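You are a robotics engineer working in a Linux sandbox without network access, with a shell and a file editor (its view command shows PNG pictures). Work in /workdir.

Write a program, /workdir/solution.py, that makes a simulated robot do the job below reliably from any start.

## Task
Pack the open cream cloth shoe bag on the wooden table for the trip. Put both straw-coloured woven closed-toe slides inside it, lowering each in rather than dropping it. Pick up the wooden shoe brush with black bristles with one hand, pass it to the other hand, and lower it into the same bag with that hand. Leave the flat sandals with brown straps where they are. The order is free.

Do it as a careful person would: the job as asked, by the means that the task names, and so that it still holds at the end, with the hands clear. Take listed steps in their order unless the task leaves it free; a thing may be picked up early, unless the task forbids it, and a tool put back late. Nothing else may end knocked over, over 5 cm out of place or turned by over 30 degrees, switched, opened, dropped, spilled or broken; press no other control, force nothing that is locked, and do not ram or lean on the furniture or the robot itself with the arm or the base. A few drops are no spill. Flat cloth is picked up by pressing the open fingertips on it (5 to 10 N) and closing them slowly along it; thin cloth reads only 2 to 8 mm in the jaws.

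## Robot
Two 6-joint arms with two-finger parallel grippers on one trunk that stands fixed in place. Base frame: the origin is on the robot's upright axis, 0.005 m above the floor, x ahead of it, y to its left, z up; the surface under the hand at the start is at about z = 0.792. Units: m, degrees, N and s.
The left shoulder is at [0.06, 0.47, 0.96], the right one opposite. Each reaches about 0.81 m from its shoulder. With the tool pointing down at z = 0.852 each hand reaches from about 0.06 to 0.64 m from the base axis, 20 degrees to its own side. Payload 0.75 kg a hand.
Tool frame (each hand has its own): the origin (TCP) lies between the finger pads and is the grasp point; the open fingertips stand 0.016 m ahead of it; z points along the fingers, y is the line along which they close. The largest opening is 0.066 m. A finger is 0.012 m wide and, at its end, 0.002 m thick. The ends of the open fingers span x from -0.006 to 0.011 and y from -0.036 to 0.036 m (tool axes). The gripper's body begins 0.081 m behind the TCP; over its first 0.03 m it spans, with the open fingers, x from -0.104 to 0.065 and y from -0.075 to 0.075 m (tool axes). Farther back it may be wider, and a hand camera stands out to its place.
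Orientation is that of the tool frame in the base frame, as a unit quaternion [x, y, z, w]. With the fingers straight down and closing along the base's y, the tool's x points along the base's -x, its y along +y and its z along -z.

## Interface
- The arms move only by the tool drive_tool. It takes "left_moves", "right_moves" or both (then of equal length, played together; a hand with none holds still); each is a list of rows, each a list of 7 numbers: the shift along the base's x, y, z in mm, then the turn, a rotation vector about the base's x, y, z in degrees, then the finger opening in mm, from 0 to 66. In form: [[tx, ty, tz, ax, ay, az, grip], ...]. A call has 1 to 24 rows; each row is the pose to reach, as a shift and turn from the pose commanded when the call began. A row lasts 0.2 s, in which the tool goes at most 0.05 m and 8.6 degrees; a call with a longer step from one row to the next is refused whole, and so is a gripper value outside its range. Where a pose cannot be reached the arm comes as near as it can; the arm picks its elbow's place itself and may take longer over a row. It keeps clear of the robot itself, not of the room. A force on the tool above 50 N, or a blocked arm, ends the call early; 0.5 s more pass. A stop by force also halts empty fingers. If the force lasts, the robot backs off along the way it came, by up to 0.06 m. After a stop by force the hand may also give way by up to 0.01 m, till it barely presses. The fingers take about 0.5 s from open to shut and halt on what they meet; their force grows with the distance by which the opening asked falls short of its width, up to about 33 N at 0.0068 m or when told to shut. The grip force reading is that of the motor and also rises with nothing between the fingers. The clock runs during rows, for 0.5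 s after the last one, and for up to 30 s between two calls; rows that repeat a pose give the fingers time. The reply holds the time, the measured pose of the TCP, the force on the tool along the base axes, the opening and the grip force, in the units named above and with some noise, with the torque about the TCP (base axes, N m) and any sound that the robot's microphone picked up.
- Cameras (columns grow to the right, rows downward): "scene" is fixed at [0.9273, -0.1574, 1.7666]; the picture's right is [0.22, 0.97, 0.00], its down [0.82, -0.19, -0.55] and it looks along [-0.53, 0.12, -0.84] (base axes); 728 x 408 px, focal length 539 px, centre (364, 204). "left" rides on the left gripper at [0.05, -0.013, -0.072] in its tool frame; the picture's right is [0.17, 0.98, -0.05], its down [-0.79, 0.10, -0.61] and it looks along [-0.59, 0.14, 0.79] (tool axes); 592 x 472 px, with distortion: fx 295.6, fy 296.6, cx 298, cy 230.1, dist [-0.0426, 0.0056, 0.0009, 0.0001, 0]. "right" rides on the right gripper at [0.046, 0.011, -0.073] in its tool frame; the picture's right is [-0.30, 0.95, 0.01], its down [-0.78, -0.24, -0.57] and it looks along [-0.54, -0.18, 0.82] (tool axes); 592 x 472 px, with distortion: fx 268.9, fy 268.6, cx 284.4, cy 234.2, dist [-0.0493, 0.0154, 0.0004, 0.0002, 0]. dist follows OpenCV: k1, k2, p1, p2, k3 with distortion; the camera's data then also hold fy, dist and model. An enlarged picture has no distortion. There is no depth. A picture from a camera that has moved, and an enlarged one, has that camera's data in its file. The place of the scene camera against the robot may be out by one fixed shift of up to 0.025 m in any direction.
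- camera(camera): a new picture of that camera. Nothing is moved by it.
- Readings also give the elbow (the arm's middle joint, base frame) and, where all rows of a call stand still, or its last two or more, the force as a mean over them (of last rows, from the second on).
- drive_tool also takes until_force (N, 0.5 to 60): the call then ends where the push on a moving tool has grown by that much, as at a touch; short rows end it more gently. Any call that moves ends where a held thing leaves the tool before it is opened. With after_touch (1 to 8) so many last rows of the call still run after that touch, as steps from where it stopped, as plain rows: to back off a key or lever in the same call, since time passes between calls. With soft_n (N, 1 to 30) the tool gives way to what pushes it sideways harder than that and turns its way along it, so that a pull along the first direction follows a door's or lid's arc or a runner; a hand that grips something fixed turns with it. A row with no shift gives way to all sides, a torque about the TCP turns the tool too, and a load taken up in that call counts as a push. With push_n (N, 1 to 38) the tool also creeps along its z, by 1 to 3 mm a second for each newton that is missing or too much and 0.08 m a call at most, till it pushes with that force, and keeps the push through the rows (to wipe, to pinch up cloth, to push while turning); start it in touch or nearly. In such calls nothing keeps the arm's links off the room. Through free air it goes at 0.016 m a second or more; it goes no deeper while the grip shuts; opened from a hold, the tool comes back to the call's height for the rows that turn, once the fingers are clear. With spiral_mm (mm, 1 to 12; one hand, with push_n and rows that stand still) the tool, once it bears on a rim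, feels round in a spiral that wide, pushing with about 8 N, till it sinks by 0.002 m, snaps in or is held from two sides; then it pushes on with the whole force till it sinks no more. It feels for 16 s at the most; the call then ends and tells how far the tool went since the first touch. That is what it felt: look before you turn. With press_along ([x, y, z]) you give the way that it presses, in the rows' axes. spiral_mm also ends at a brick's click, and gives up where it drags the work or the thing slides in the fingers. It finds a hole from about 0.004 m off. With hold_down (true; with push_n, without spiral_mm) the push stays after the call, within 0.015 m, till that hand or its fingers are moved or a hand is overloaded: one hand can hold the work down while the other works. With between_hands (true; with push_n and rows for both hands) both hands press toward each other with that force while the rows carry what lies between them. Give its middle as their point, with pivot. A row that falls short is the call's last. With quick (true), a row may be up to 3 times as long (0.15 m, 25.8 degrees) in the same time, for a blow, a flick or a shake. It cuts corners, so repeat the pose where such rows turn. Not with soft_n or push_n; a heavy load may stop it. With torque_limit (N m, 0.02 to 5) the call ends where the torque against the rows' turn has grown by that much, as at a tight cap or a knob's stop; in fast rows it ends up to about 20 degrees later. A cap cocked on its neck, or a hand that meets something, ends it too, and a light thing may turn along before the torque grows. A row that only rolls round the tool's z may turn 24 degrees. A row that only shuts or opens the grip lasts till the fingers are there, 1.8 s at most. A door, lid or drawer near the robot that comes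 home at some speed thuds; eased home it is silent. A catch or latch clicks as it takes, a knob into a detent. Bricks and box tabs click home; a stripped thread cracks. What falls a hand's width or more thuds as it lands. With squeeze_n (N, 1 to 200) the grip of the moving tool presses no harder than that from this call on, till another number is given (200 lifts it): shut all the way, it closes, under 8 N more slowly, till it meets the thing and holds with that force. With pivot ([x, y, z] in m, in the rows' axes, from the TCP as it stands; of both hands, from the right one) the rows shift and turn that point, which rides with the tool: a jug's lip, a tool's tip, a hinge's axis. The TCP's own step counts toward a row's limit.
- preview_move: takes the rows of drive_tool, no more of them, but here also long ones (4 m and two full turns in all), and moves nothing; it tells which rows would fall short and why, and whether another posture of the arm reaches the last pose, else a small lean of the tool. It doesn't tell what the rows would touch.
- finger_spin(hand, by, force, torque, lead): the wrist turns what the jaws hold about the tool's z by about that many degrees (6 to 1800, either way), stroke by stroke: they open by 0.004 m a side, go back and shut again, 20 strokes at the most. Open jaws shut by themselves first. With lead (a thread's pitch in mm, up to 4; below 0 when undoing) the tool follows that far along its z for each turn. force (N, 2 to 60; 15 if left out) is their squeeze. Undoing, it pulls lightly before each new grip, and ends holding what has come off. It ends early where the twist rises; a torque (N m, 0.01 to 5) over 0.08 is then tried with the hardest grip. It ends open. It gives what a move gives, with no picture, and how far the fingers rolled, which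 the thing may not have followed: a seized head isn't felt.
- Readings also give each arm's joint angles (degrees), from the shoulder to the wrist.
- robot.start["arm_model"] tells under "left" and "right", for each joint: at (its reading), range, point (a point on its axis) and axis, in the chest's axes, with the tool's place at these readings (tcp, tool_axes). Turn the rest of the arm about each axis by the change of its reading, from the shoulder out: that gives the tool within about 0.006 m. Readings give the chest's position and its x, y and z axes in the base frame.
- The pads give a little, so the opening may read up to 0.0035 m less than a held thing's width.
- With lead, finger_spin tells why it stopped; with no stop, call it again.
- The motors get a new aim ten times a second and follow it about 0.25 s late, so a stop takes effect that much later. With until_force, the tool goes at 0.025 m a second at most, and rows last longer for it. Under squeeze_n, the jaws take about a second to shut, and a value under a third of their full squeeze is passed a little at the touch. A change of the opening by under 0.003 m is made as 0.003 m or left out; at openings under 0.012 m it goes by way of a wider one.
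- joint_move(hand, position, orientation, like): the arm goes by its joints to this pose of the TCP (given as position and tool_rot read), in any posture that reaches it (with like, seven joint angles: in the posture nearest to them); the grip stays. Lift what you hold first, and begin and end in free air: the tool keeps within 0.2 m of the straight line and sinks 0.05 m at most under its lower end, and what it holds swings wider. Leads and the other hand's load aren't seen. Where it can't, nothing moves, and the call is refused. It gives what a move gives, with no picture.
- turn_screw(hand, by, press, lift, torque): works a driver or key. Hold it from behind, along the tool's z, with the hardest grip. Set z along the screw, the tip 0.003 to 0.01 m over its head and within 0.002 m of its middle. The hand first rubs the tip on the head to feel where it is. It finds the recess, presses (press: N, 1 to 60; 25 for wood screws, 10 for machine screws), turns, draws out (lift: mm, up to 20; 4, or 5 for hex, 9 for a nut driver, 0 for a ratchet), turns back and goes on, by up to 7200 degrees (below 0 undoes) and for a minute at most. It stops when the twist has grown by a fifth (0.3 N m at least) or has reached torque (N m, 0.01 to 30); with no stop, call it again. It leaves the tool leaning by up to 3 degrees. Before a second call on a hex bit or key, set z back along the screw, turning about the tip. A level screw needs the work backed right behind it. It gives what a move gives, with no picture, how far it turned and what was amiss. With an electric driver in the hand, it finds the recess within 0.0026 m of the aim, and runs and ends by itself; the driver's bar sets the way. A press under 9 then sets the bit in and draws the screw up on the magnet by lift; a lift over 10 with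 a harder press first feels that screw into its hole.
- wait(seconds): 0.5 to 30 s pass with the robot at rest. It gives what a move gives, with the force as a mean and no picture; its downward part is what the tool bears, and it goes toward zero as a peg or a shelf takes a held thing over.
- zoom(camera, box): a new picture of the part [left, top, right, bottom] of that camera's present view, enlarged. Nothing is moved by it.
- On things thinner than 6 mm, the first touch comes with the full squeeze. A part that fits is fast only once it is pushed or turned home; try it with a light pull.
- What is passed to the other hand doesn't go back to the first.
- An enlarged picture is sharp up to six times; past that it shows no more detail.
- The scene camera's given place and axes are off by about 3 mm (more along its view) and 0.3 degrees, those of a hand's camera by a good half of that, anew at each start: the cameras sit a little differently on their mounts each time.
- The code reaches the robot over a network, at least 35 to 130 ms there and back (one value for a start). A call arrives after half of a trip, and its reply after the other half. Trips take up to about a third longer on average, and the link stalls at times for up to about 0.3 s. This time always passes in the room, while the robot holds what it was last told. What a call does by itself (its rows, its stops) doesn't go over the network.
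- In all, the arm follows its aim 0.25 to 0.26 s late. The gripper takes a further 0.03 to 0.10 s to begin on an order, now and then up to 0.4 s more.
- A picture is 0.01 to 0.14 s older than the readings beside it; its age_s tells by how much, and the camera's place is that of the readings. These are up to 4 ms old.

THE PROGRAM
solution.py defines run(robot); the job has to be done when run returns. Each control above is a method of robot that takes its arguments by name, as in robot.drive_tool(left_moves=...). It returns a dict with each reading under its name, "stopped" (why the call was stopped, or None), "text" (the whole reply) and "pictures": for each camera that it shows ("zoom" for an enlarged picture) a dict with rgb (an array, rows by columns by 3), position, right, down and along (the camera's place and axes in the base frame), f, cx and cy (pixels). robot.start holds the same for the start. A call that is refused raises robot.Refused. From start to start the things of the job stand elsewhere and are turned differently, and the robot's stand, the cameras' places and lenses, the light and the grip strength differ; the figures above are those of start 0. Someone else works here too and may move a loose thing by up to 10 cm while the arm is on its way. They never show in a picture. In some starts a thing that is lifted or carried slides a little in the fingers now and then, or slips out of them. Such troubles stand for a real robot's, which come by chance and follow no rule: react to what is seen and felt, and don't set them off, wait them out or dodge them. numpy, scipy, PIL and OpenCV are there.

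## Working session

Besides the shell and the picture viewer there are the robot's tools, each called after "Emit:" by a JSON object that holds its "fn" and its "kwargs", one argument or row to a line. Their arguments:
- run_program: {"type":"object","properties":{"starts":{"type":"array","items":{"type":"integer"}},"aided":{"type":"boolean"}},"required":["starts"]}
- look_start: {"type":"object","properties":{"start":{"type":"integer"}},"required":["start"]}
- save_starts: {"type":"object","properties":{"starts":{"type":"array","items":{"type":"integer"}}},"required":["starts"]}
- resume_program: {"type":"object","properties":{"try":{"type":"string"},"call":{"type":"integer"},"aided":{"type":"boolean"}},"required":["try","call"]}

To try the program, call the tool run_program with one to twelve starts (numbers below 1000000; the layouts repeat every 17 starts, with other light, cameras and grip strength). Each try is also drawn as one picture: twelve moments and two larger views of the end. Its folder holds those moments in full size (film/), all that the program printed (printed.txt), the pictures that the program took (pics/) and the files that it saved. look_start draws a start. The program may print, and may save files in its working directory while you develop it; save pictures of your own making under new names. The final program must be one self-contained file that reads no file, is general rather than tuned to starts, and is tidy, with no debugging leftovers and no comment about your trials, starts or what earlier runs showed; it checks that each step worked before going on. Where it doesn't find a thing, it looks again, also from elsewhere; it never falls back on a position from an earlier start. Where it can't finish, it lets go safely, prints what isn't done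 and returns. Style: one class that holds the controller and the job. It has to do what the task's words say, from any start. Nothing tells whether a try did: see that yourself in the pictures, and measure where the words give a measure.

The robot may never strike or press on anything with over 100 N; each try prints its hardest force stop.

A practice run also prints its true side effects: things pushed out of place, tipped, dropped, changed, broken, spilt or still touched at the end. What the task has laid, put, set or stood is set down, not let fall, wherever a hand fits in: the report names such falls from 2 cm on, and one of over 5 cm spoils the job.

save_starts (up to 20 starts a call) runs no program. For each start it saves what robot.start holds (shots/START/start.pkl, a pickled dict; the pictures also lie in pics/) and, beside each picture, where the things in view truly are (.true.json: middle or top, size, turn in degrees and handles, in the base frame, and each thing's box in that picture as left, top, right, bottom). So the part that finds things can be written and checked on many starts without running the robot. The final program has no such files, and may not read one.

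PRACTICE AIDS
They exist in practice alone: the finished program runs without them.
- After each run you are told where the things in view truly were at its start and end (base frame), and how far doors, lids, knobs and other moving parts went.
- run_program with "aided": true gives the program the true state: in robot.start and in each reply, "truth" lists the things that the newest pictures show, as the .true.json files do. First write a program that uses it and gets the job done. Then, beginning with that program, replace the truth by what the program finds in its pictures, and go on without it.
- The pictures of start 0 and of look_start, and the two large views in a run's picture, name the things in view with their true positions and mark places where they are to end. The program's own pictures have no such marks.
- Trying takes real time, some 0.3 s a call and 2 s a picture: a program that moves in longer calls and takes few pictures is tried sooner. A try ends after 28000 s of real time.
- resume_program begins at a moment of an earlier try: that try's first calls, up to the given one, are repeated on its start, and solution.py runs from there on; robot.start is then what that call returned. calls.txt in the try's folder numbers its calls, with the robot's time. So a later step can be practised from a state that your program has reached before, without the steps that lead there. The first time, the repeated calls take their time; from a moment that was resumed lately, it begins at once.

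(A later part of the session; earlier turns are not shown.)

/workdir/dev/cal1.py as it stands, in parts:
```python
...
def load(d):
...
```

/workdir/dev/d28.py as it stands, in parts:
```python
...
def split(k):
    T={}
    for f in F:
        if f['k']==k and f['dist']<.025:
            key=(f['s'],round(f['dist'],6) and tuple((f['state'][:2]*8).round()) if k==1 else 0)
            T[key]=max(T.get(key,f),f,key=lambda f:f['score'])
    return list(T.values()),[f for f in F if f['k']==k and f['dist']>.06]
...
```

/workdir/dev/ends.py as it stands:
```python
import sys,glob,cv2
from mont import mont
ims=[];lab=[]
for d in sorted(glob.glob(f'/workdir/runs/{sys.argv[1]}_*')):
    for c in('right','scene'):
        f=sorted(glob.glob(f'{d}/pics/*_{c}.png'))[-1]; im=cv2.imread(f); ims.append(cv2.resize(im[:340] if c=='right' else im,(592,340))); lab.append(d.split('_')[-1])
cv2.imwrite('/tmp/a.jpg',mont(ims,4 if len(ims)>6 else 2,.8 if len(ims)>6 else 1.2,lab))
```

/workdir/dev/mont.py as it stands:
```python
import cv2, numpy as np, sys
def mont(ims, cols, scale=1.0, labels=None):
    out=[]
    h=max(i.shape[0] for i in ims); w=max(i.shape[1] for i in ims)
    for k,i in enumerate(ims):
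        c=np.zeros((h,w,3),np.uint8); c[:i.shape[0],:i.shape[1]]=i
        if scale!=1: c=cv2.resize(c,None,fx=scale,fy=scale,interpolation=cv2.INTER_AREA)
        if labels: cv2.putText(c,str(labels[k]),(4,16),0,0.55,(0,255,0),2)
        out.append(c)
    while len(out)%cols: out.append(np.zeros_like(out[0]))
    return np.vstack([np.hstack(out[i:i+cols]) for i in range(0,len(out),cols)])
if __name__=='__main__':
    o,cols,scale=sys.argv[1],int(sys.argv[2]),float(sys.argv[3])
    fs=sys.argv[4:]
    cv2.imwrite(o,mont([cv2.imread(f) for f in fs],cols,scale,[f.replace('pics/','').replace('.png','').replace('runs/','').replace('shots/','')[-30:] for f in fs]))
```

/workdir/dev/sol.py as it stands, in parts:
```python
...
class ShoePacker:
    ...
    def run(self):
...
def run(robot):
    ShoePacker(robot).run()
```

Emit:
{"fn": "run_program", "kwargs": {
  "starts": [200,201,202,203,204,205,206,207,208]
}}

```text
start 200: the program ran to its end; ended at 719 s after 318 calls; force stops 0; side effects: none; picture: runs/029_start200/film.png
truly, at the start (base frame, m): left woven slide middle [0.286, -0.295, 0.734], turned -94.0 degrees; shoe bag middle [0.532, -0.128, 0.738]; right woven slide middle [0.263, -0.006, 0.734], turned -95.0 degrees; shoe brush middle [0.417, 0.255, 0.726], turned 3.0 degrees
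truly, at the end (base frame, m): left woven slide middle [0.567, -0.212, 0.734], turned 86.0 degrees; shoe bag middle [0.527, -0.126, 0.737]; right woven slide middle [0.489, -0.206, 0.734], turned 86.0 degrees; shoe brush middle [0.541, -0.291, 0.746], turned 178.0 degrees; shampoo bottle flip lid middle [0.521, 0.439, 0.892], turned to -0.0 degrees (shut 0.0, open 150.0); left sandal plait middle [0.462, -0.437, 0.718], its own corners [[0.454, -0.491, 0.717], [0.47, -0.491, 0.717], [0.47, -0.438, 0.717], [0.454, -0.438, 0.717]], 77% lying open; left sandal inner strap middle [0.523, -0.486, 0.729], its own corners [[0.565, -0.487, 0.727], [0.564, -0.479, 0.727], [0.484, -0.485, 0.716], [0.485, -0.493, 0.716]], 100% lying open; left braided sandal middle [0.501, -0.466, 0.718], turned 0.0 degrees; left sandal outer strap middle [0.525, -0.455, 0.719], its own corners [[0.563, -0.476, 0.727], [0.566, -0.468, 0.727], [0.486, -0.433, 0.716], [0.483, -0.441, 0.716]], 100% lying open; right sandal plait middle [0.453, -0.612, 0.718], its own corners [[0.467, -0.559, 0.717], [0.452, -0.557, 0.717], [0.445, -0.61, 0.717], [0.461, -0.612, 0.717]], 75% lying open; right sandal inner strap middle [0.519, -0.57, 0.729], its own corners [[0.559, -0.582, 0.727], [0.561, -0.574, 0.727], [0.482, -0.559, 0.716], [0.481, -0.567, 0.716]], 100% lying open; right sandal outer strap middle [0.515, -0.602, 0.729], its own corners [[0.56, -0.593, 0.727], [0.557, -0.585, 0.727], [0.474, -0.61, 0.716], [0.476, -0.618, 0.716]], 100% lying open; right braided sandal middle [0.495, -0.587, 0.718], turned -7.0 degrees
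truly, parts that move: shampoo bottle flip lid turns from 0 (shut) to 150 (open) degrees: -0 at the start, -0 to -0 on the way, -0 at the end; wash case lid turns from 0 (shut) to 110 (open) degrees: -0 at the start, -0 to -0 on the way, -0 at the end
While packing the first slide: the slide is no longer where it was
While packing the first slide: the slide has turned in the fingers

start 201: the program ran to its end; ended at 691 s after 317 calls; force stops 0; side effects: none; picture: runs/029_start201/film.png
truly, at the start (base frame, m): left woven slide middle [0.373, -0.353, 0.83], turned 99.0 degrees; shoe bag middle [0.676, -0.126, 0.835]; right woven slide middle [0.297, 0.167, 0.83], turned -79.0 degrees; shoe brush middle [0.643, 0.212, 0.821], turned 3.0 degrees
truly, at the end (base frame, m): left woven slide middle [0.634, -0.224, 0.83], turned 97.0 degrees; shoe bag middle [0.672, -0.127, 0.835]; right woven slide middle [0.733, -0.218, 0.83], turned 96.0 degrees; shoe brush middle [0.689, -0.311, 0.842], turned 170.0 degrees
truly, parts that move: wash case lid turns from 0 (shut) to 110 (open) degrees: -0 at the start, -0 to -0 on the way, -0 at the end
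While packing the first slide: the slide has turned in the fingers
While packing the second slide: the slide is no longer where it was

start 202: the program ran to its end; ended at 497 s after 214 calls; force stops 0; side effects: none; picture: runs/029_start202/film.png
truly, at the start (base frame, m): left woven slide middle [0.297, -0.325, 0.82], turned -94.0 degrees; shoe bag middle [0.677, -0.18, 0.822]; right woven slide middle [0.403, -0.014, 0.82], turned -127.0 degrees; shoe brush middle [0.596, 0.25, 0.807], turned 146.0 degrees
truly, at the end (base frame, m): left woven slide middle [0.621, -0.271, 0.821], turned 82.0 degrees; shoe bag middle [0.673, -0.182, 0.821]; right woven slide middle [0.72, -0.278, 0.821], turned 86.0 degrees; shoe brush middle [0.666, -0.362, 0.83], turned -5.0 degrees
truly, parts that move: wash case lid turns from 0 (shut) to 110 (open) degrees: -0 at the start, -0 to -0 on the way, -0 at the end

start 203: the program ran to its end; ended at 600 s after 268 calls; force stops 0; side effects: none; picture: runs/029_start203/film.png
truly, at the start (base frame, m): left woven slide middle [0.453, -0.184, 0.833], turned 93.0 degrees; shoe bag middle [0.709, -0.13, 0.836]; right woven slide middle [0.333, -0.043, 0.833], turned 84.0 degrees; shoe brush middle [0.592, 0.24, 0.822], turned 67.0 degrees
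truly, at the end (base frame, m): left woven slide middle [0.774, -0.225, 0.834], turned 94.0 degrees; shoe bag middle [0.706, -0.133, 0.836]; right woven slide middle [0.674, -0.23, 0.834], turned 97.0 degrees; shoe brush middle [0.733, -0.315, 0.846], turned -8.0 degrees; trinket box lid middle [0.573, 0.454, 0.883], turned 4.0 degrees; trinket box middle [0.573, 0.454, 0.834], turned 4.0 degrees
truly, parts that move: wash case lid turns from 0 (shut) to 110 (open) degrees: -0 at the start, -0 to -0 on the way, -0 at the end
While packing the brush: the brush is not in the left hand

start 204: the program ran to its end; ended at 548 s after 243 calls; force stops 0; side effects: none; picture: runs/029_start204/film.png
truly, at the start (base frame, m): left woven slide middle [0.367, -0.363, 0.822], turned -48.0 degrees; shoe bag middle [0.671, -0.094, 0.827]; right woven slide middle [0.407, 0.032, 0.822], turned 152.0 degrees; shoe brush middle [0.558, 0.291, 0.813], turned 75.0 degrees
truly, at the end (base frame, m): left woven slide middle [0.621, -0.19, 0.822], turned 86.0 degrees; shoe bag middle [0.67, -0.096, 0.827]; right woven slide middle [0.718, -0.195, 0.822], turned 84.0 degrees; shoe brush middle [0.665, -0.283, 0.835], turned -10.0 degrees
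truly, parts that move: wash case lid turns from 0 (shut) to 110 (open) degrees: -0 at the start, -0 to -0 on the way, -0 at the end

start 205: the program ran to its end; ended at 503 s after 215 calls; force stops 0; side effects: none; picture: runs/029_start205/film.png
truly, at the start (base frame, m): left woven slide middle [0.316, -0.109, 0.77], turned -33.0 degrees; shoe bag middle [0.569, -0.05, 0.771]; right woven slide middle [0.32, 0.059, 0.77], turned 170.0 degrees; shoe brush middle [0.497, 0.3, 0.758], turned -152.0 degrees
truly, at the end (base frame, m): left woven slide middle [0.532, -0.137, 0.77], turned 92.0 degrees; shoe bag middle [0.569, -0.053, 0.771]; right woven slide middle [0.616, -0.123, 0.77], turned 92.0 degrees; shoe brush middle [0.594, -0.213, 0.78], turned 6.0 degrees; left sandal plait middle [0.524, -0.375, 0.751], its own corners [[0.52, -0.431, 0.75], [0.536, -0.43, 0.75], [0.532, -0.375, 0.75], [0.515, -0.376, 0.75]], 77% lying open; right sandal plait middle [0.528, -0.556, 0.751], its own corners [[0.539, -0.5, 0.75], [0.522, -0.499, 0.75], [0.52, -0.554, 0.75], [0.536, -0.555, 0.75]], 75% lying open
truly, parts that move: wash case lid turns from 0 (shut) to 110 (open) degrees: -0 at the start, -0 to -0 on the way, -0 at the end; parcel scale tare button slides from 0 (shut) to 2 (open) mm: -0 at the start, -0 to -0 on the way, -0 at the end

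start 206: the program ran to its end; ended at 540 s after 238 calls; force stops 0; side effects: none; picture: runs/029_start206/film.png
truly, at the start (base frame, m): left woven slide middle [0.428, -0.164, 0.747], turned -60.0 degrees; shoe bag middle [0.622, -0.063, 0.751]; right woven slide middle [0.335, 0.173, 0.747], turned 57.0 degrees; shoe brush middle [0.534, 0.323, 0.739], turned -7.0 degrees
truly, at the end (base frame, m): left woven slide middle [0.591, -0.156, 0.747], turned 96.0 degrees; shoe bag middle [0.619, -0.067, 0.75]; right woven slide middle [0.68, -0.152, 0.747], turned 96.0 degrees; shoe brush middle [0.647, -0.237, 0.76], turned 169.0 degrees
truly, parts that move: wash case lid turns from 0 (shut) to 110 (open) degrees: -0 at the start, -0 to -0 on the way, -0 at the end; parcel scale tare button slides from 0 (shut) to 2 (open) mm: -0 at the start, -0 to -0 on the way, -0 at the end
While packing the second slide: the slide is no longer where it was

start 207: the program ran to its end; ended at 683 s after 299 calls; force stops 0; side effects: none; picture: runs/029_start207/film.png
truly, at the start (base frame, m): left woven slide middle [0.353, -0.303, 0.828], turned -118.0 degrees; shoe bag middle [0.658, -0.066, 0.83]; right woven slide middle [0.415, 0.229, 0.828], turned 101.0 degrees; shoe brush middle [0.693, 0.325, 0.816], turned 43.0 degrees
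truly, at the end (base frame, m): left woven slide middle [0.607, -0.163, 0.828], turned 87.0 degrees; shoe bag middle [0.65, -0.076, 0.828]; right woven slide middle [0.704, -0.171, 0.828], turned 86.0 degrees; shoe brush middle [0.648, -0.253, 0.841], turned -17.0 degrees
truly, parts that move: wash case lid turns from 0 (shut) to 110 (open) degrees: -0 at the start, -0 to -0 on the way, -0 at the end

start 208: the program ran to its end; ended at 550 s after 244 calls; force stops 1, the hardest at 50 N; side effects: none; picture: runs/029_start208/film.png
truly, at the start (base frame, m): left woven slide middle [0.361, -0.293, 0.836], turned 75.0 degrees; shoe bag middle [0.67, -0.12, 0.841]; right woven slide middle [0.386, 0.129, 0.836], turned 97.0 degrees; shoe brush middle [0.61, 0.278, 0.827], turned -133.0 degrees
truly, at the end (base frame, m): left woven slide middle [0.622, -0.216, 0.837], turned 90.0 degrees; shoe bag middle [0.667, -0.121, 0.84]; right woven slide middle [0.72, -0.216, 0.837], turned 90.0 degrees; shoe brush middle [0.678, -0.304, 0.85], turned 178.0 degrees; lid middle [0.528, 0.497, 1.029], turned 43.0 degrees; lid middle [0.444, -0.572, 0.958], turned -112.0 degrees; deodorant can middle [0.444, -0.572, 0.887], turned -112.0 degrees; water bottle middle [0.528, 0.497, 0.918], turned 43.0 degrees
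truly, parts that move: wash case lid turns from 0 (shut) to 110 (open) degrees: -0 at the start, -0 to -0 on the way, -0 at the end
```

```bash
cd /workdir/dev && cp ../solution.py solution_v3_clean.py && rm -rf src_v3 && cp -r ../src src_v3 && python ends.py 029; grep -n -i "stop" ../runs/029_start208/calls.txt | head; tail -3 ../runs/029_start208/calls.txt
```

```text
242 541.3 s camera
243 546.7 s drive_tool
244 549.5 s drive_tool
```

View /tmp/a.jpg

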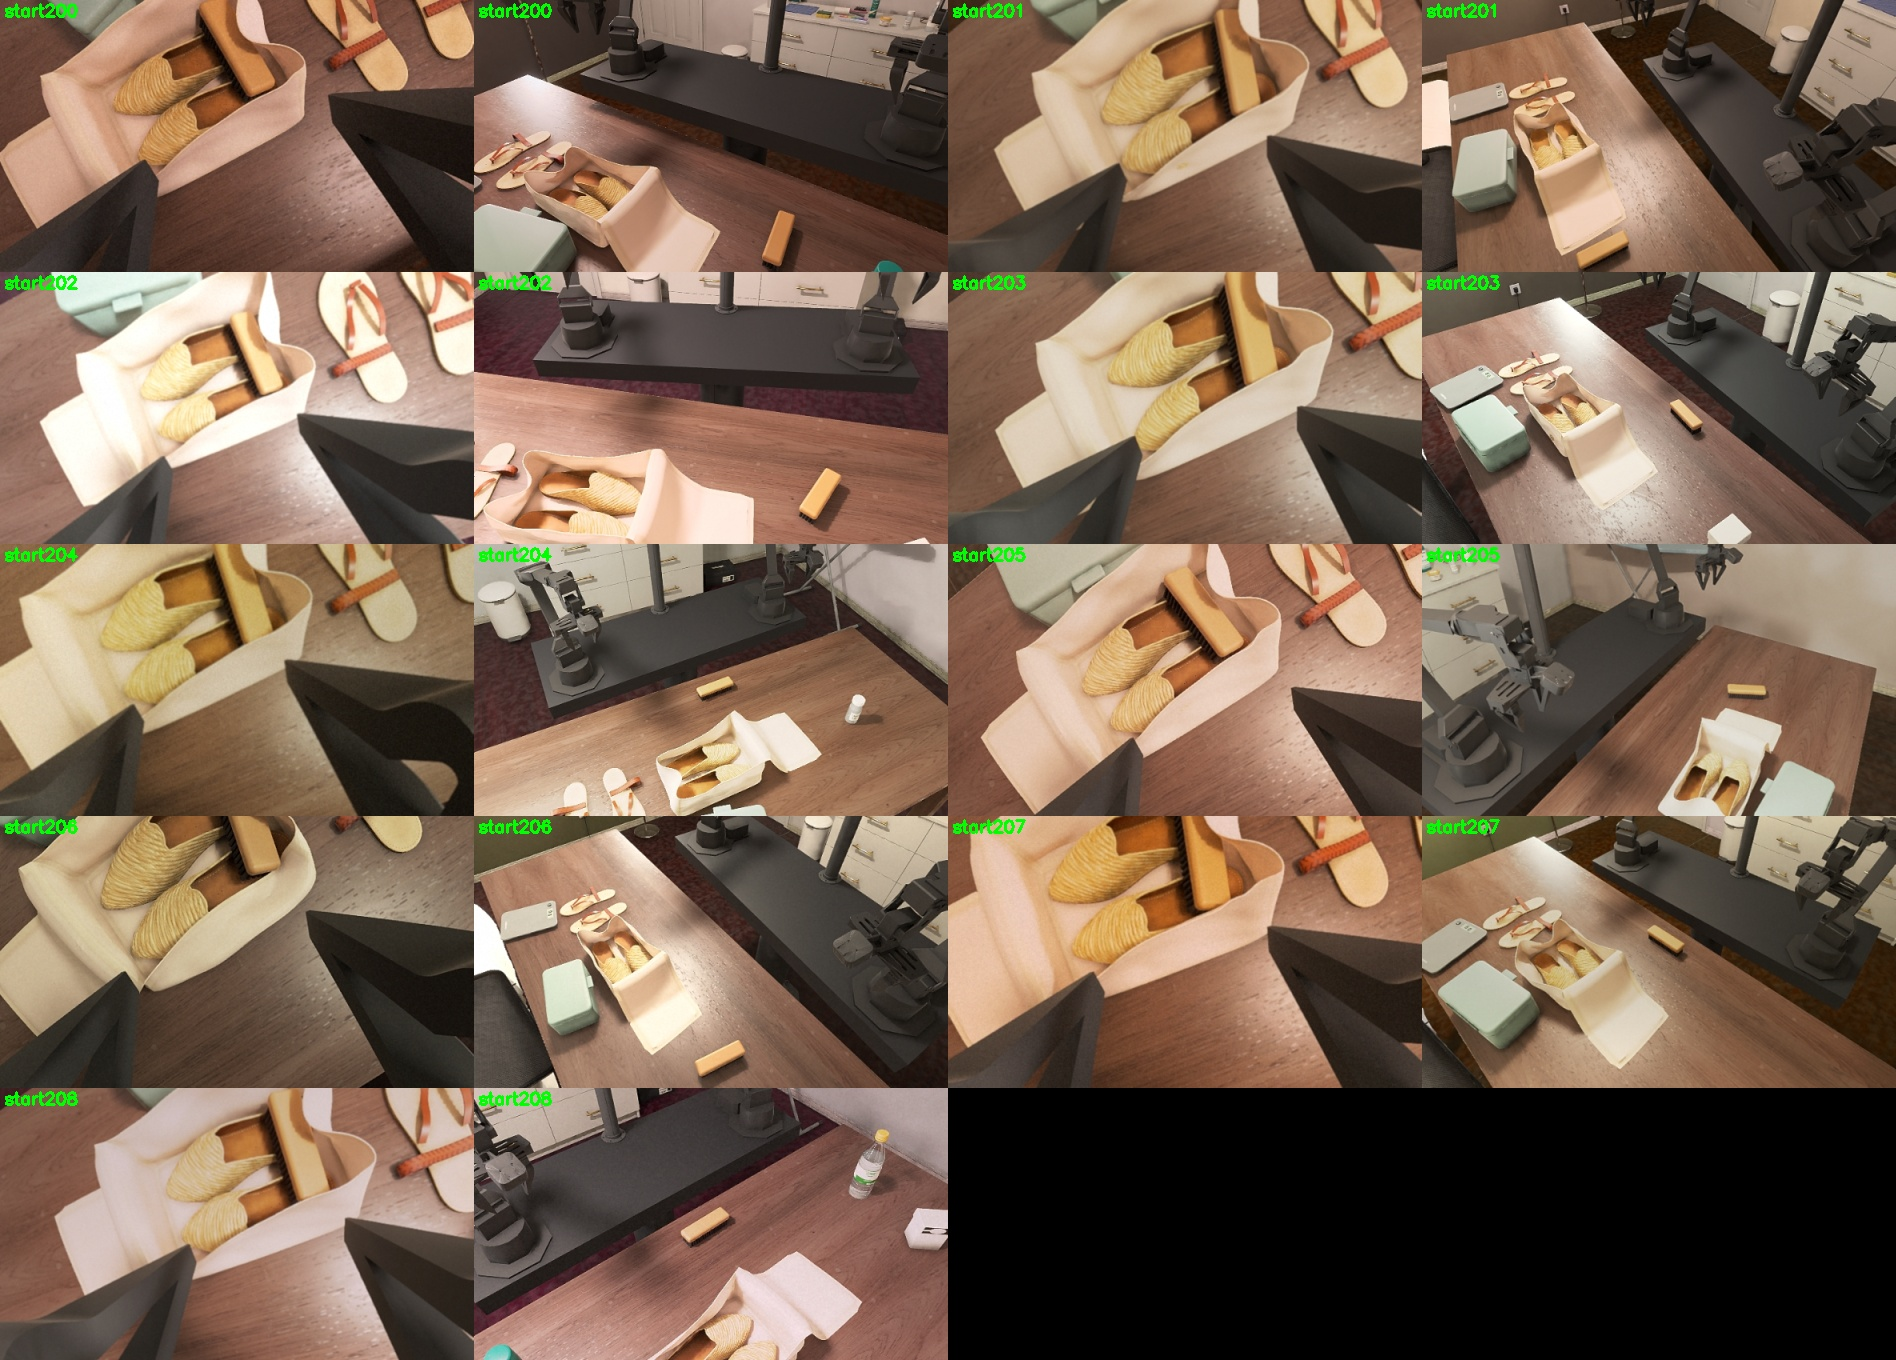

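Emit:
{"fn": "run_program", "kwargs": {
  "starts": [209,210,211,212,213,214,215,216]
}}

```text
start 209: the program ran to its end; ended at 1072 s after 428 calls; force stops 0; side effects: none; picture: runs/030_start209/film.png
truly, at the start (base frame, m): left woven slide middle [0.341, -0.243, 0.844], turned -106.0 degrees; shoe bag middle [0.647, -0.193, 0.85]; right woven slide middle [0.397, 0.11, 0.844], turned 43.0 degrees; shoe brush middle [0.627, 0.228, 0.837], turned -66.0 degrees
truly, at the end (base frame, m): left woven slide middle [0.592, -0.293, 0.845], turned 86.0 degrees; shoe bag middle [0.643, -0.199, 0.849]; right woven slide middle [0.691, -0.301, 0.845], turned 86.0 degrees; shoe brush middle [0.649, -0.379, 0.864], turned 160.0 degrees
truly, parts that move: wash case lid turns from 0 (shut) to 110 (open) degrees: -0 at the start, -0 to -0 on the way, -0 at the end
While packing the brush: no brush is seen on the table
While packing the brush: no brush is seen on the table
While packing the brush: no brush is seen on the table
While packing the brush: no brush is seen on the table
Not done: packing the brush

start 210: the program ran to its end; ended at 479 s after 210 calls; force stops 0; side effects: none; picture: runs/030_start210/film.png
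truly, at the start (base frame, m): left woven slide middle [0.388, -0.499, 0.844], turned 82.0 degrees; shoe bag middle [0.659, -0.367, 0.85]; right woven slide middle [0.319, -0.122, 0.844], turned 81.0 degrees; shoe brush middle [0.533, 0.053, 0.834], turned 166.0 degrees; travel bottle cap middle [0.388, -0.752, 0.922], turned -12.0 degrees; travel bottle middle [0.388, -0.752, 0.87], turned -12.0 degrees; left sandal plait middle [0.569, -0.717, 0.828], its own corners [[0.558, -0.778, 0.826], [0.576, -0.779, 0.826], [0.578, -0.718, 0.826], [0.56, -0.717, 0.826]], 77% lying open
truly, at the end (base frame, m): left woven slide middle [0.709, -0.475, 0.845], turned 87.0 degrees; shoe bag middle [0.658, -0.371, 0.849]; right woven slide middle [0.606, -0.468, 0.845], turned 86.0 degrees; shoe brush middle [0.649, -0.565, 0.856], turned -10.0 degrees; travel bottle cap middle [0.388, -0.752, 0.922], turned -12.0 degrees
truly, parts that move: wash case lid turns from 0 (shut) to 110 (open) degrees: -0 at the start, -0 to -0 on the way, -0 at the end

start 211: the program ran to its end; ended at 662 s after 286 calls; force stops 0; side effects: none; picture: runs/030_start211/film.png
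truly, at the start (base frame, m): left woven slide middle [0.33, -0.062, 0.75], turned 173.0 degrees; shoe bag middle [0.578, -0.029, 0.752]; right woven slide middle [0.229, 0.146, 0.75], turned 94.0 degrees; shoe brush middle [0.454, 0.355, 0.738], turned -63.0 degrees; lid middle [0.619, 0.426, 0.857], turned 109.0 degrees; travel bottle cap middle [0.548, 0.549, 0.817], turned -166.0 degrees; deodorant can middle [0.619, 0.426, 0.793], turned 109.0 degrees
truly, at the end (base frame, m): left woven slide middle [0.557, -0.123, 0.751], turned 103.0 degrees; shoe bag middle [0.576, -0.061, 0.744]; right woven slide middle [0.646, -0.154, 0.768], turned 49.0 degrees; shoe brush middle [0.524, -0.201, 0.772], turned 174.0 degrees; travel bottle cap middle [0.548, 0.549, 0.817], turned -166.0 degrees; lid middle [0.619, 0.426, 0.857], turned 109.0 degrees; left sandal plait middle [0.527, -0.351, 0.732], its own corners [[0.523, -0.407, 0.73], [0.539, -0.406, 0.73], [0.535, -0.351, 0.73], [0.519, -0.352, 0.73]], 77% lying open; travel bottle middle [0.548, 0.549, 0.769], turned -166.0 degrees; right sandal plait middle [0.529, -0.532, 0.732], its own corners [[0.54, -0.476, 0.73], [0.524, -0.475, 0.73], [0.521, -0.53, 0.73], [0.537, -0.531, 0.73]], 75% lying open; deodorant can middle [0.619, 0.426, 0.793], turned 109.0 degrees
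truly, parts that move: wash case lid turns from 0 (shut) to 110 (open) degrees: -0 at the start, -0 to -0 on the way, -0 at the end

start 212: the program ran to its end; ended at 524 s after 217 calls; force stops 0; side effects: none; picture: runs/030_start212/film.png
truly, at the start (base frame, m): left woven slide middle [0.431, -0.422, 0.837], turned -78.0 degrees; shoe bag middle [0.724, -0.156, 0.841]; right woven slide middle [0.44, -0.124, 0.837], turned -103.0 degrees; shoe brush middle [0.597, 0.23, 0.827], turned 59.0 degrees
truly, at the end (base frame, m): left woven slide middle [0.69, -0.259, 0.837], turned 92.0 degrees; shoe bag middle [0.718, -0.157, 0.84]; right woven slide middle [0.791, -0.254, 0.837], turned 91.0 degrees; shoe brush middle [0.752, -0.351, 0.849], turned -178.0 degrees; lid middle [0.535, -0.642, 1.03], turned -130.0 degrees; trinket box lid middle [0.607, 0.481, 0.889], turned 159.0 degrees; water bottle middle [0.535, -0.642, 0.919], turned -130.0 degrees
truly, parts that move: wash case lid turns from 0 (shut) to 110 (open) degrees: -0 at the start, -0 to -0 on the way, -0 at the end

start 213: the program ran to its end; ended at 749 s after 319 calls; force stops 0; side effects: none; picture: runs/030_start213/film.png
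truly, at the start (base frame, m): left woven slide middle [0.449, -0.285, 0.821], turned 5.0 degrees; shoe bag middle [0.695, -0.122, 0.825]; right woven slide middle [0.444, 0.172, 0.821], turned -79.0 degrees; shoe brush middle [0.657, 0.212, 0.809], turned 26.0 degrees
truly, at the end (base frame, m): left woven slide middle [0.647, -0.221, 0.821], turned 97.0 degrees; shoe bag middle [0.664, -0.133, 0.822]; right woven slide middle [0.733, -0.223, 0.821], turned 89.0 degrees; shoe brush middle [0.698, -0.319, 0.831], turned -7.0 degrees
truly, parts that move: wash case lid turns from 0 (shut) to 110 (open) degrees: -0 at the start, -0 to -0 on the way, -0 at the end

start 214: the program ran to its end; ended at 629 s after 277 calls; force stops 0; side effects: none; picture: runs/030_start214/film.png
truly, at the start (base frame, m): left woven slide middle [0.33, -0.329, 0.763], turned 93.0 degrees; shoe bag middle [0.596, -0.085, 0.768]; right woven slide middle [0.335, 0.225, 0.763], turned -99.0 degrees; shoe brush middle [0.542, 0.28, 0.754], turned 79.0 degrees
truly, at the end (base frame, m): left woven slide middle [0.544, -0.173, 0.763], turned 87.0 degrees; shoe bag middle [0.594, -0.089, 0.768]; right woven slide middle [0.633, -0.18, 0.763], turned 86.0 degrees; shoe brush middle [0.589, -0.254, 0.774], turned -6.0 degrees; box of gauze pads middle [0.329, -0.618, 0.786], turned -177.0 degrees; left sandal plait middle [0.516, -0.403, 0.748], its own corners [[0.507, -0.459, 0.746], [0.523, -0.459, 0.746], [0.524, -0.404, 0.746], [0.508, -0.404, 0.746]], 77% lying open; face water bottle cap middle [0.665, 0.415, 0.896], turned 34.0 degrees; right sandal plait middle [0.502, -0.584, 0.748], its own corners [[0.518, -0.529, 0.746], [0.502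, -0.527, 0.746], [0.494, -0.581, 0.746], [0.51, -0.584, 0.746]], 75% lying open
truly, parts that move: wash case lid turns from 0 (shut) to 110 (open) degrees: -0 at the start, -0 to -0 on the way, -0 at the end

start 215: the program ran to its end; ended at 1071 s after 448 calls; force stops 0; side effects: none; picture: runs/030_start215/film.png
truly, at the start (base frame, m): left woven slide middle [0.394, -0.445, 0.838], turned -102.0 degrees; shoe bag middle [0.678, -0.135, 0.843]; right woven slide middle [0.402, -0.045, 0.838], turned 147.0 degrees; shoe brush middle [0.682, 0.268, 0.828], turned 47.0 degrees
truly, at the end (base frame, m): left woven slide middle [0.718, -0.232, 0.838], turned 93.0 degrees; shoe bag middle [0.667, -0.145, 0.84]; right woven slide middle [0.62, -0.232, 0.838], turned 90.0 degrees; shoe brush middle [0.667, -0.387, 0.829], turned 3.0 degrees
truly, parts that move: wash case lid turns from 0 (shut) to 110 (open) degrees: -0 at the start, -0 to -0 on the way, -0 at the end
While packing the second slide: the slide is no longer where it was
While packing the brush: there is no room to take the brush
While packing the brush: no brush is seen on the table
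While packing the brush: no brush is seen on the table
While packing the brush: no brush is seen on the table
Not done: packing the brush

start 216: the program ran to its end; ended at 599 s after 275 calls; force stops 0; side effects: none; picture: runs/030_start216/film.png
truly, at the start (base frame, m): left woven slide middle [0.378, -0.248, 0.832], turned 84.0 degrees; shoe bag middle [0.637, -0.119, 0.834]; right woven slide middle [0.337, 0.09, 0.832], turned 140.0 degrees; shoe brush middle [0.549, 0.322, 0.821], turned 89.0 degrees
truly, at the end (base frame, m): left woven slide middle [0.596, -0.212, 0.832], turned 92.0 degrees; shoe bag middle [0.635, -0.121, 0.834]; right woven slide middle [0.693, -0.212, 0.832], turned 92.0 degrees; shoe brush middle [0.662, -0.304, 0.845], turned -5.0 degrees
truly, parts that move: wash case lid turns from 0 (shut) to 110 (open) degrees: -0 at the start, -0 to -0 on the way, -0 at the end
While packing the first slide: the slide is not in the right hand
```

```bash
cd /workdir/dev && cat > inbag.py <<'E'
"""inbag.py run... : the views into the bag of clean runs (picked by the camera's heading)"""
import sys,glob,cv2,json,numpy as np
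from mont import mont
ims=[];lab=[]
last='-l' in sys.argv
for p in [a for a in sys.argv[1:] if a!='-l']:
  for d in sorted(glob.glob(f'/workdir/runs/{p}')):
    L=[]
    for f in sorted(glob.glob(f'{d}/pics/*_right.json'))[9:]:
        j=json.load(open(f))
        if j['along'][0]>.05 and j['right'][1]<-.5 and j['position'][2]>1.03 and j['along'][2]<-.85: L.append(f)
    for f in (L[-1:] if last else L):
        ims.append(cv2.imread(f[:-4]+'png')[:340]); lab.append(d.split('_')[-1][5:]+' '+f.split('/')[-1][:3])
print(lab)
cv2.imwrite('/tmp/a.jpg',mont([cv2.resize(i,(592,340)) for i in ims],4,.75,lab))
E
cat ../runs/030_start211/pics/$(ls ../runs/030_start211/pics | grep right.json | tail -1); python inbag.py 030_start209 030_start211 030_start213 030_start215
```

```text
{"position": [0.3961, -0.1547, 1.1131], "right": [-0.4998, -0.8635, -0.0686], "down": [-0.8658, 0.4959, 0.0669], "along": [-0.0237, 0.0928, -0.9954], "f": 338.6, "cx": 288.3, "cy": 232.6, "fy": 338.9, "dist": [-0.0133, -0.0097, -0.0006, -0.0011, 0], "model": "radial", "age_s": 0.025}[]Traceback (most recent call last):
  File "/workdir/dev/inbag.py", line 15, in <module>
    cv2.imwrite('/tmp/a.jpg',mont([cv2.resize(i,(592,340)) for i in ims],4,.75,lab))
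                             ~~~~^^^^^^^^^^^^^^^^^^^^^^^^^^^^^^^^^^^^^^^^^^^^^^^^^^
  File "/workdir/dev/mont.py", line 4, in mont
    h=max(i.shape[0] for i in ims); w=max(i.shape[1] for i in ims)
ValueError: max() iterable argument is empty
```

View /tmp/a.jpg

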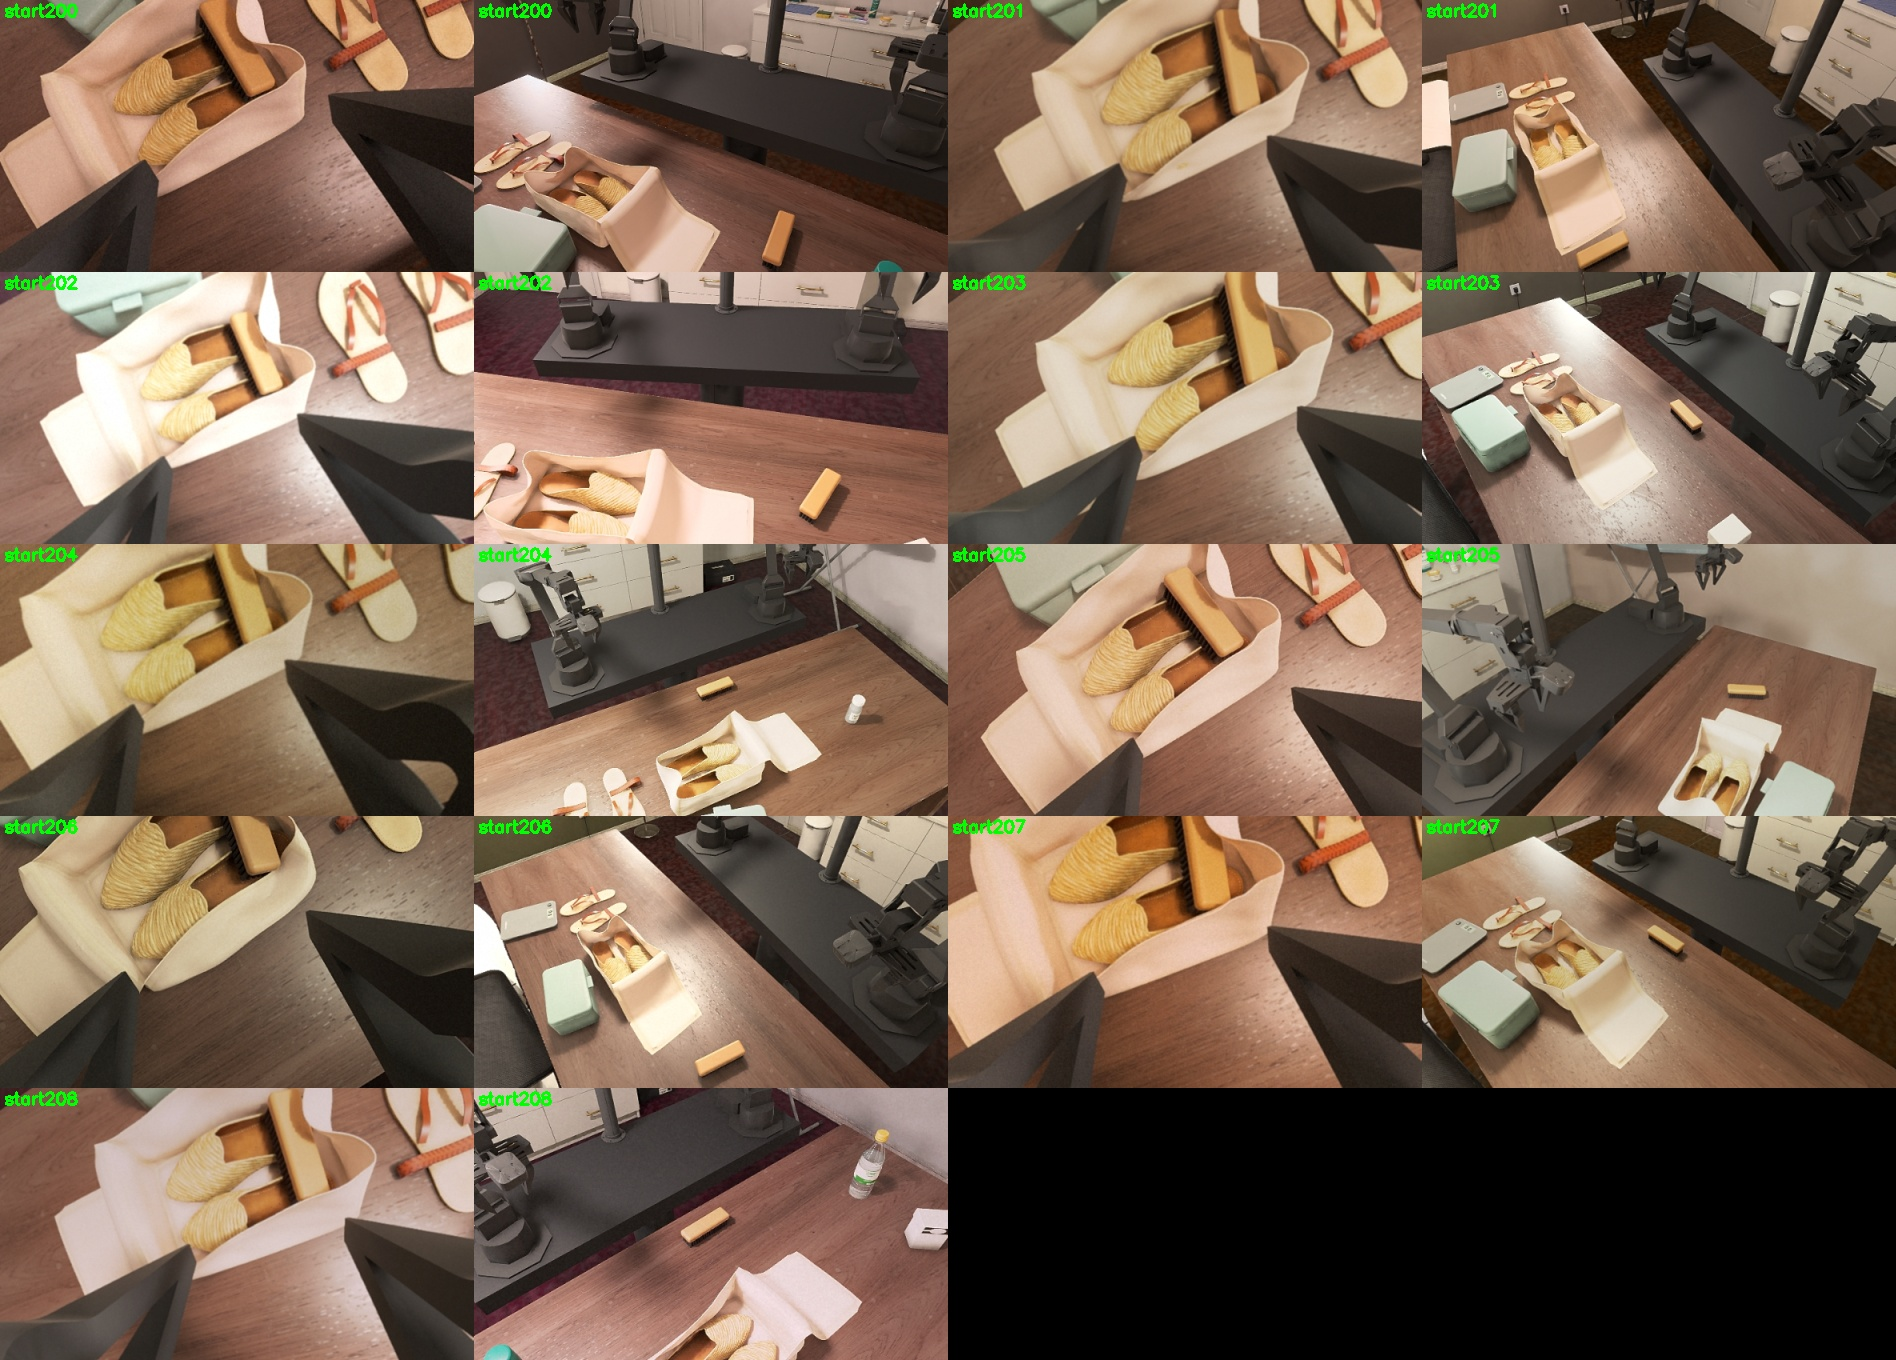

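```bash
cd /workdir/dev && sed -i "s/if j\['along'\]\[0\]>.05 and j\['right'\]\[1\]<-.5 and j\['position'\]\[2\]>1.03 and j\['along'\]\[2\]<-.85/if j['down'][0]<-.3 and j['along'][0]<.25 and j['along'][2]<-.93 and abs(j['position'][1]+.12)+abs(j['position'][0]-.44)>0/" inbag.py && python - <<'E'
import glob,json
for f in sorted(glob.glob('/workdir/runs/030_start211/pics/*_right.json')):
    j=json.load(open(f)); print(f[-14:-11],j['position'],j['right'],j['along'])
E
```

```text
000 [0.3066, -0.0052, 1.0808] [0.2725, 0.96, 0.0645] [0.5887, -0.1134, -0.8004]
027 [0.1686, -0.235, 1.0976] [0.0705, 0.9953, 0.0662] [0.5998, 0.0108, -0.8001]
030 [0.3315, -0.2, 1.0986] [0.0913, 0.9927, 0.0784] [0.6086, 0.0066, -0.7935]
032 [0.3006, -0.1843, 1.0938] [0.9716, 0.2324, -0.0455] [0.0139, -0.2477, -0.9688]
036 [0.2915, -0.0936, 0.9761] [-0.9563, 0.2664, 0.1206] [0.0545, 0.5673, -0.8217]
039 [0.4514, -0.131, 1.0775] [-0.4683, -0.8821, -0.0511] [-0.0789, 0.0992, -0.9919]
043 [0.2539, -0.0726, 1.1025] [0.0964, 0.9949, 0.0294] [0.5834, -0.0325, -0.8116]
046 [0.341, -0.4134, 1.12] [0.3013, 0.9535, -0.0095] [0.261, -0.092, -0.9609]
057 [0.1759, -0.2349, 1.1023] [0.1174, 0.9912, 0.0612] [0.6192, -0.0249, -0.7848]
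059 [0.3383, -0.1947, 1.1055] [0.1331, 0.988, 0.0793] [0.6313, -0.0229, -0.7752]
066 [0.4414, -0.1334, 1.1105] [-0.4983, -0.8648, -0.0613] [-0.0182, 0.081, -0.9965]
073 [0.4396, -0.1326, 1.1085] [-0.5045, -0.861, -0.0641] [-0.0161, 0.0836, -0.9963]
085 [0.1723, -0.233, 1.1041] [0.1193, 0.9907, 0.0651] [0.6203, -0.0231, -0.7841]
087 [0.3369, -0.198, 1.105] [0.1325, 0.9879, 0.0806] [0.6231, -0.0198, -0.7818]
094 [0.4822, -0.0992, 0.9502] [-0.4696, -0.8828, -0.0008] [-0.6789, 0.3616, -0.6391]
097 [0.425, -0.0787, 0.8751] [-0.4769, -0.879, 0.0029] [-0.671, 0.3618, -0.6472]
099 [0.4016, -0.0698, 0.8645] [-0.4731, -0.8807, -0.0241] [-0.6632, 0.374, -0.6483]
128 [0.4433, -0.1335, 1.1082] [-0.5034, -0.862, -0.059] [-0.024, 0.0821, -0.9963]
139 [0.1753, -0.232, 1.104] [0.1202, 0.9905, 0.0653] [0.6186, -0.0233, -0.7854]
141 [0.3345, -0.1952, 1.1045] [0.1316, 0.9881, 0.0793] [0.6283, -0.0212, -0.7777]
147 [0.3995, -0.1514, 1.1124] [-0.4996, -0.8636, -0.0673] [-0.0193, 0.0888, -0.9958]
153 [0.3995, -0.1505, 1.1095] [-0.5034, -0.8614, -0.0679] [-0.0145, 0.087, -0.9962]
159 [0.4001, -0.1505, 1.1102] [-0.5051, -0.8606, -0.0647] [-0.0173, 0.0851, -0.9962]
170 [0.1719, -0.2339, 1.1029] [0.12, 0.9906, 0.0665] [0.6188, -0.0223, -0.7852]
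172 [0.3357, -0.1961, 1.1054] [0.1349, 0.9876, 0.0802] [0.6285, -0.0228, -0.7775]
204 [0.1711, -0.2319, 1.1025] [0.1206, 0.9906, 0.0641] [0.6218, -0.025, -0.7828]
207 [0.3356, -0.1985, 1.1036] [0.1302, 0.9883, 0.0803] [0.6274, -0.0193, -0.7785]
212 [0.263, -0.1534, 0.9536] [-0.9284, 0.371, -0.0221] [0.3027, 0.7204, -0.6241]
214 [0.2762, -0.1024, 0.8832] [-0.9314, 0.3635, -0.0234] [0.2984, 0.7247, -0.6211]
216 [0.2818, -0.079, 0.8614] [-0.9331, 0.3588, -0.0262] [0.2975, 0.7284, -0.6171]
242 [0.4019, -0.1488, 1.1116] [-0.5017, -0.8633, -0.0558] [-0.0202, 0.0762, -0.9969]
252 [0.1727, -0.234, 1.1027] [0.1274, 0.9896, 0.0672] [0.6196, -0.0264, -0.7845]
254 [0.3364, -0.1979, 1.1068] [0.1261, 0.9888, 0.0794] [0.6284, -0.0177, -0.7777]
259 [0.3932, -0.1591, 1.1102] [-0.5056, -0.8602, -0.0654] [-0.0229, 0.0893, -0.9957]
265 [0.3934, -0.1544, 1.1111] [-0.511, -0.8572, -0.0639] [-0.0196, 0.0859, -0.9961]
274 [0.1706, -0.2334, 1.1032] [0.1231, 0.99, 0.0698] [0.6215, -0.022, -0.7832]
276 [0.3379, -0.1962, 1.1056] [0.1278, 0.989, 0.0746] [0.625, -0.0218, -0.7802]
299 [0.2766, -0.1737, 0.8941] [-0.9518, 0.186, 0.2439] [0.1239, 0.9604, -0.2493]
323 [0.3961, -0.1547, 1.1131] [-0.4998, -0.8635, -0.0686] [-0.0237, 0.0928, -0.9954]
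```

```bash
cd /workdir/dev && sed -i "s/^        if j\['down'\].*: L.append(f)/        if j['right'][1]<-.6 and j['position'][2]>1.05 and j['along'][2]<-.9: L.append(f)/" inbag.py && python inbag.py 030_start211 030_start213
```

```text
['211 066', '211 073', '211 128', '211 147', '211 153', '211 159', '211 242', '211 259', '211 265', '211 323', '213 066', '213 073', '213 126', '213 145', '213 151', '213 157', '213 242', '213 259', '213 265', '213 356']
```

View /tmp/a.jpg

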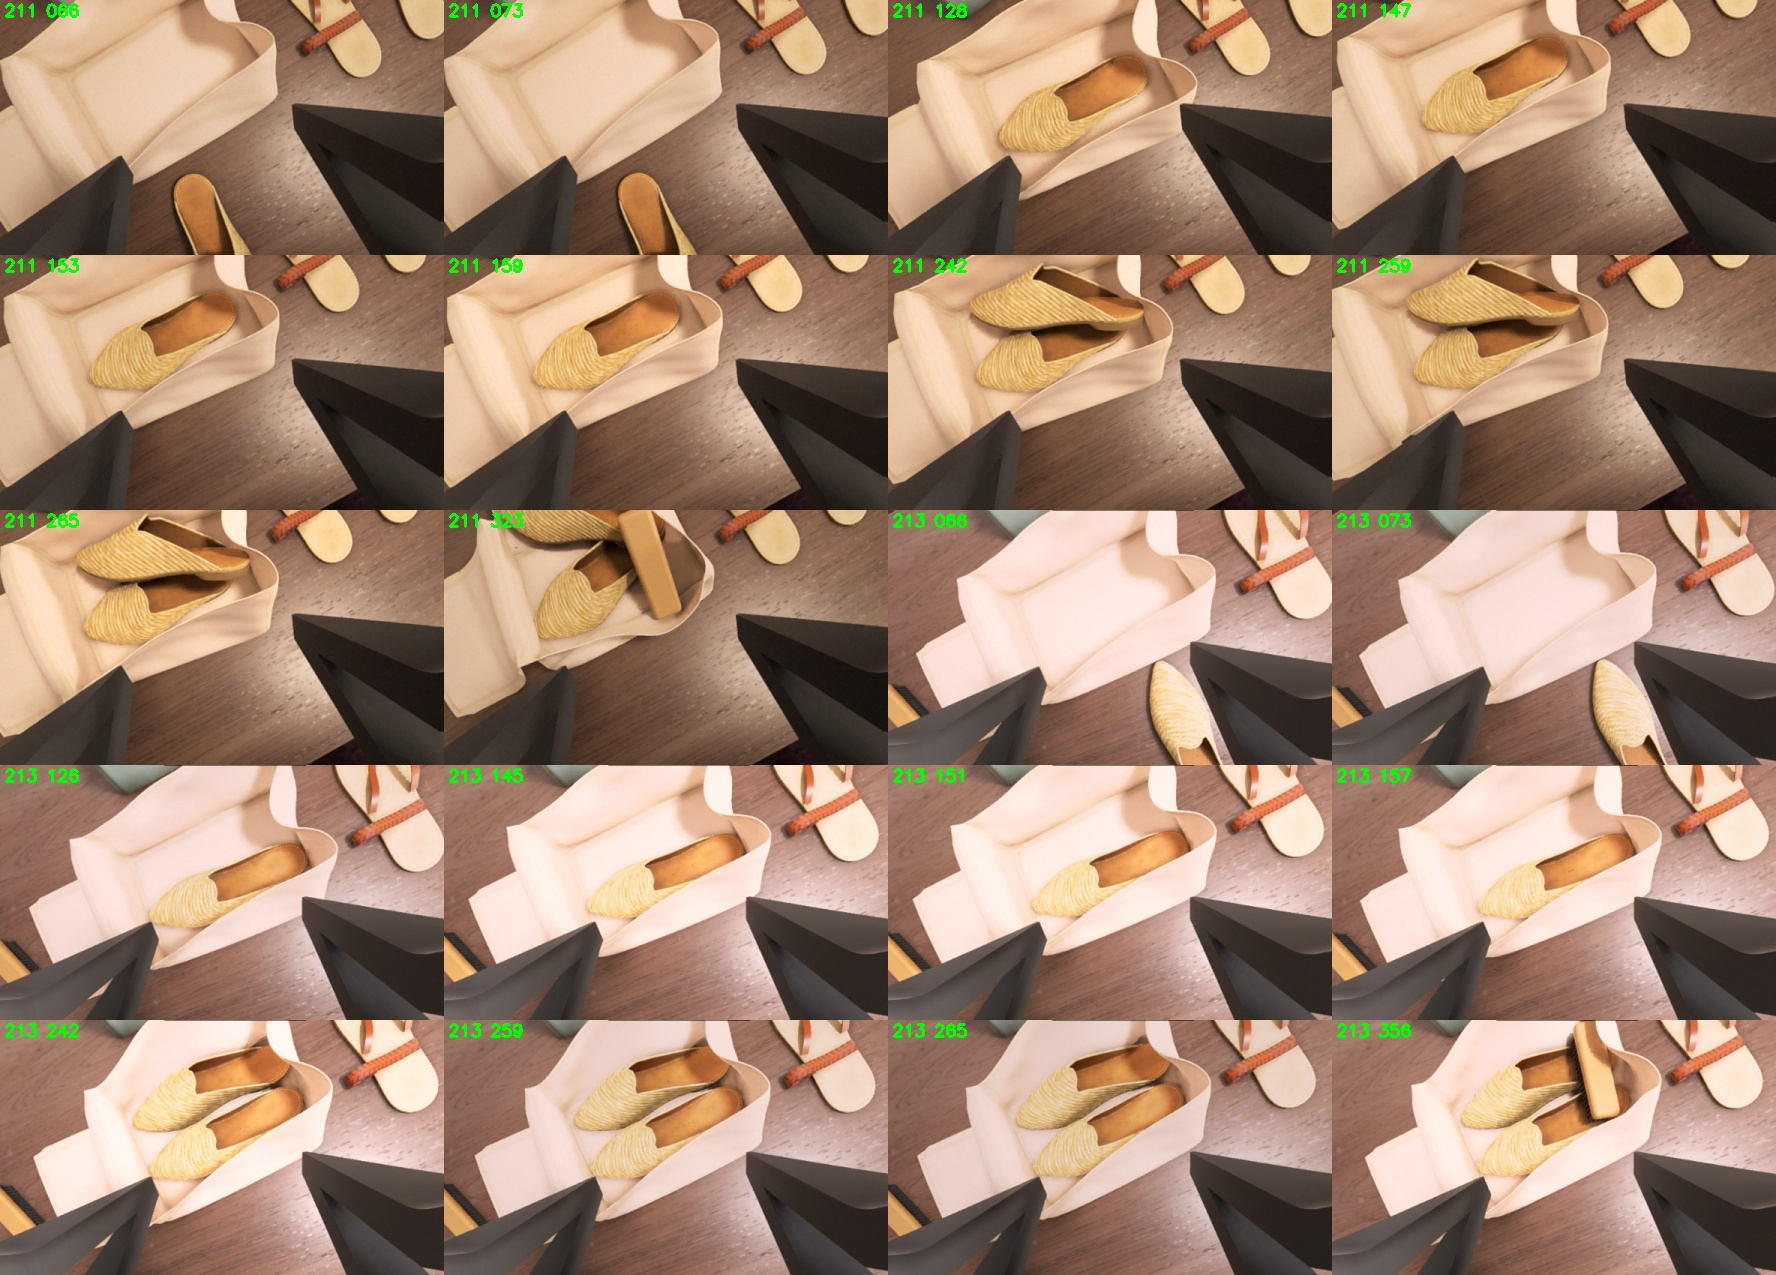

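```bash
cd /workdir/dev && python inbag.py 030_start209 030_start215
```

```text
['209 066', '209 073', '209 129', '209 136', '209 187', '209 279', '209 321', '209 327', '209 369', '209 375', '209 417', '209 423', '209 463', '209 470', '215 065', '215 072', '215 125', '215 132', '215 167', '215 218', '215 345', '215 387', '215 393', '215 435', '215 441', '215 481', '215 488']
```

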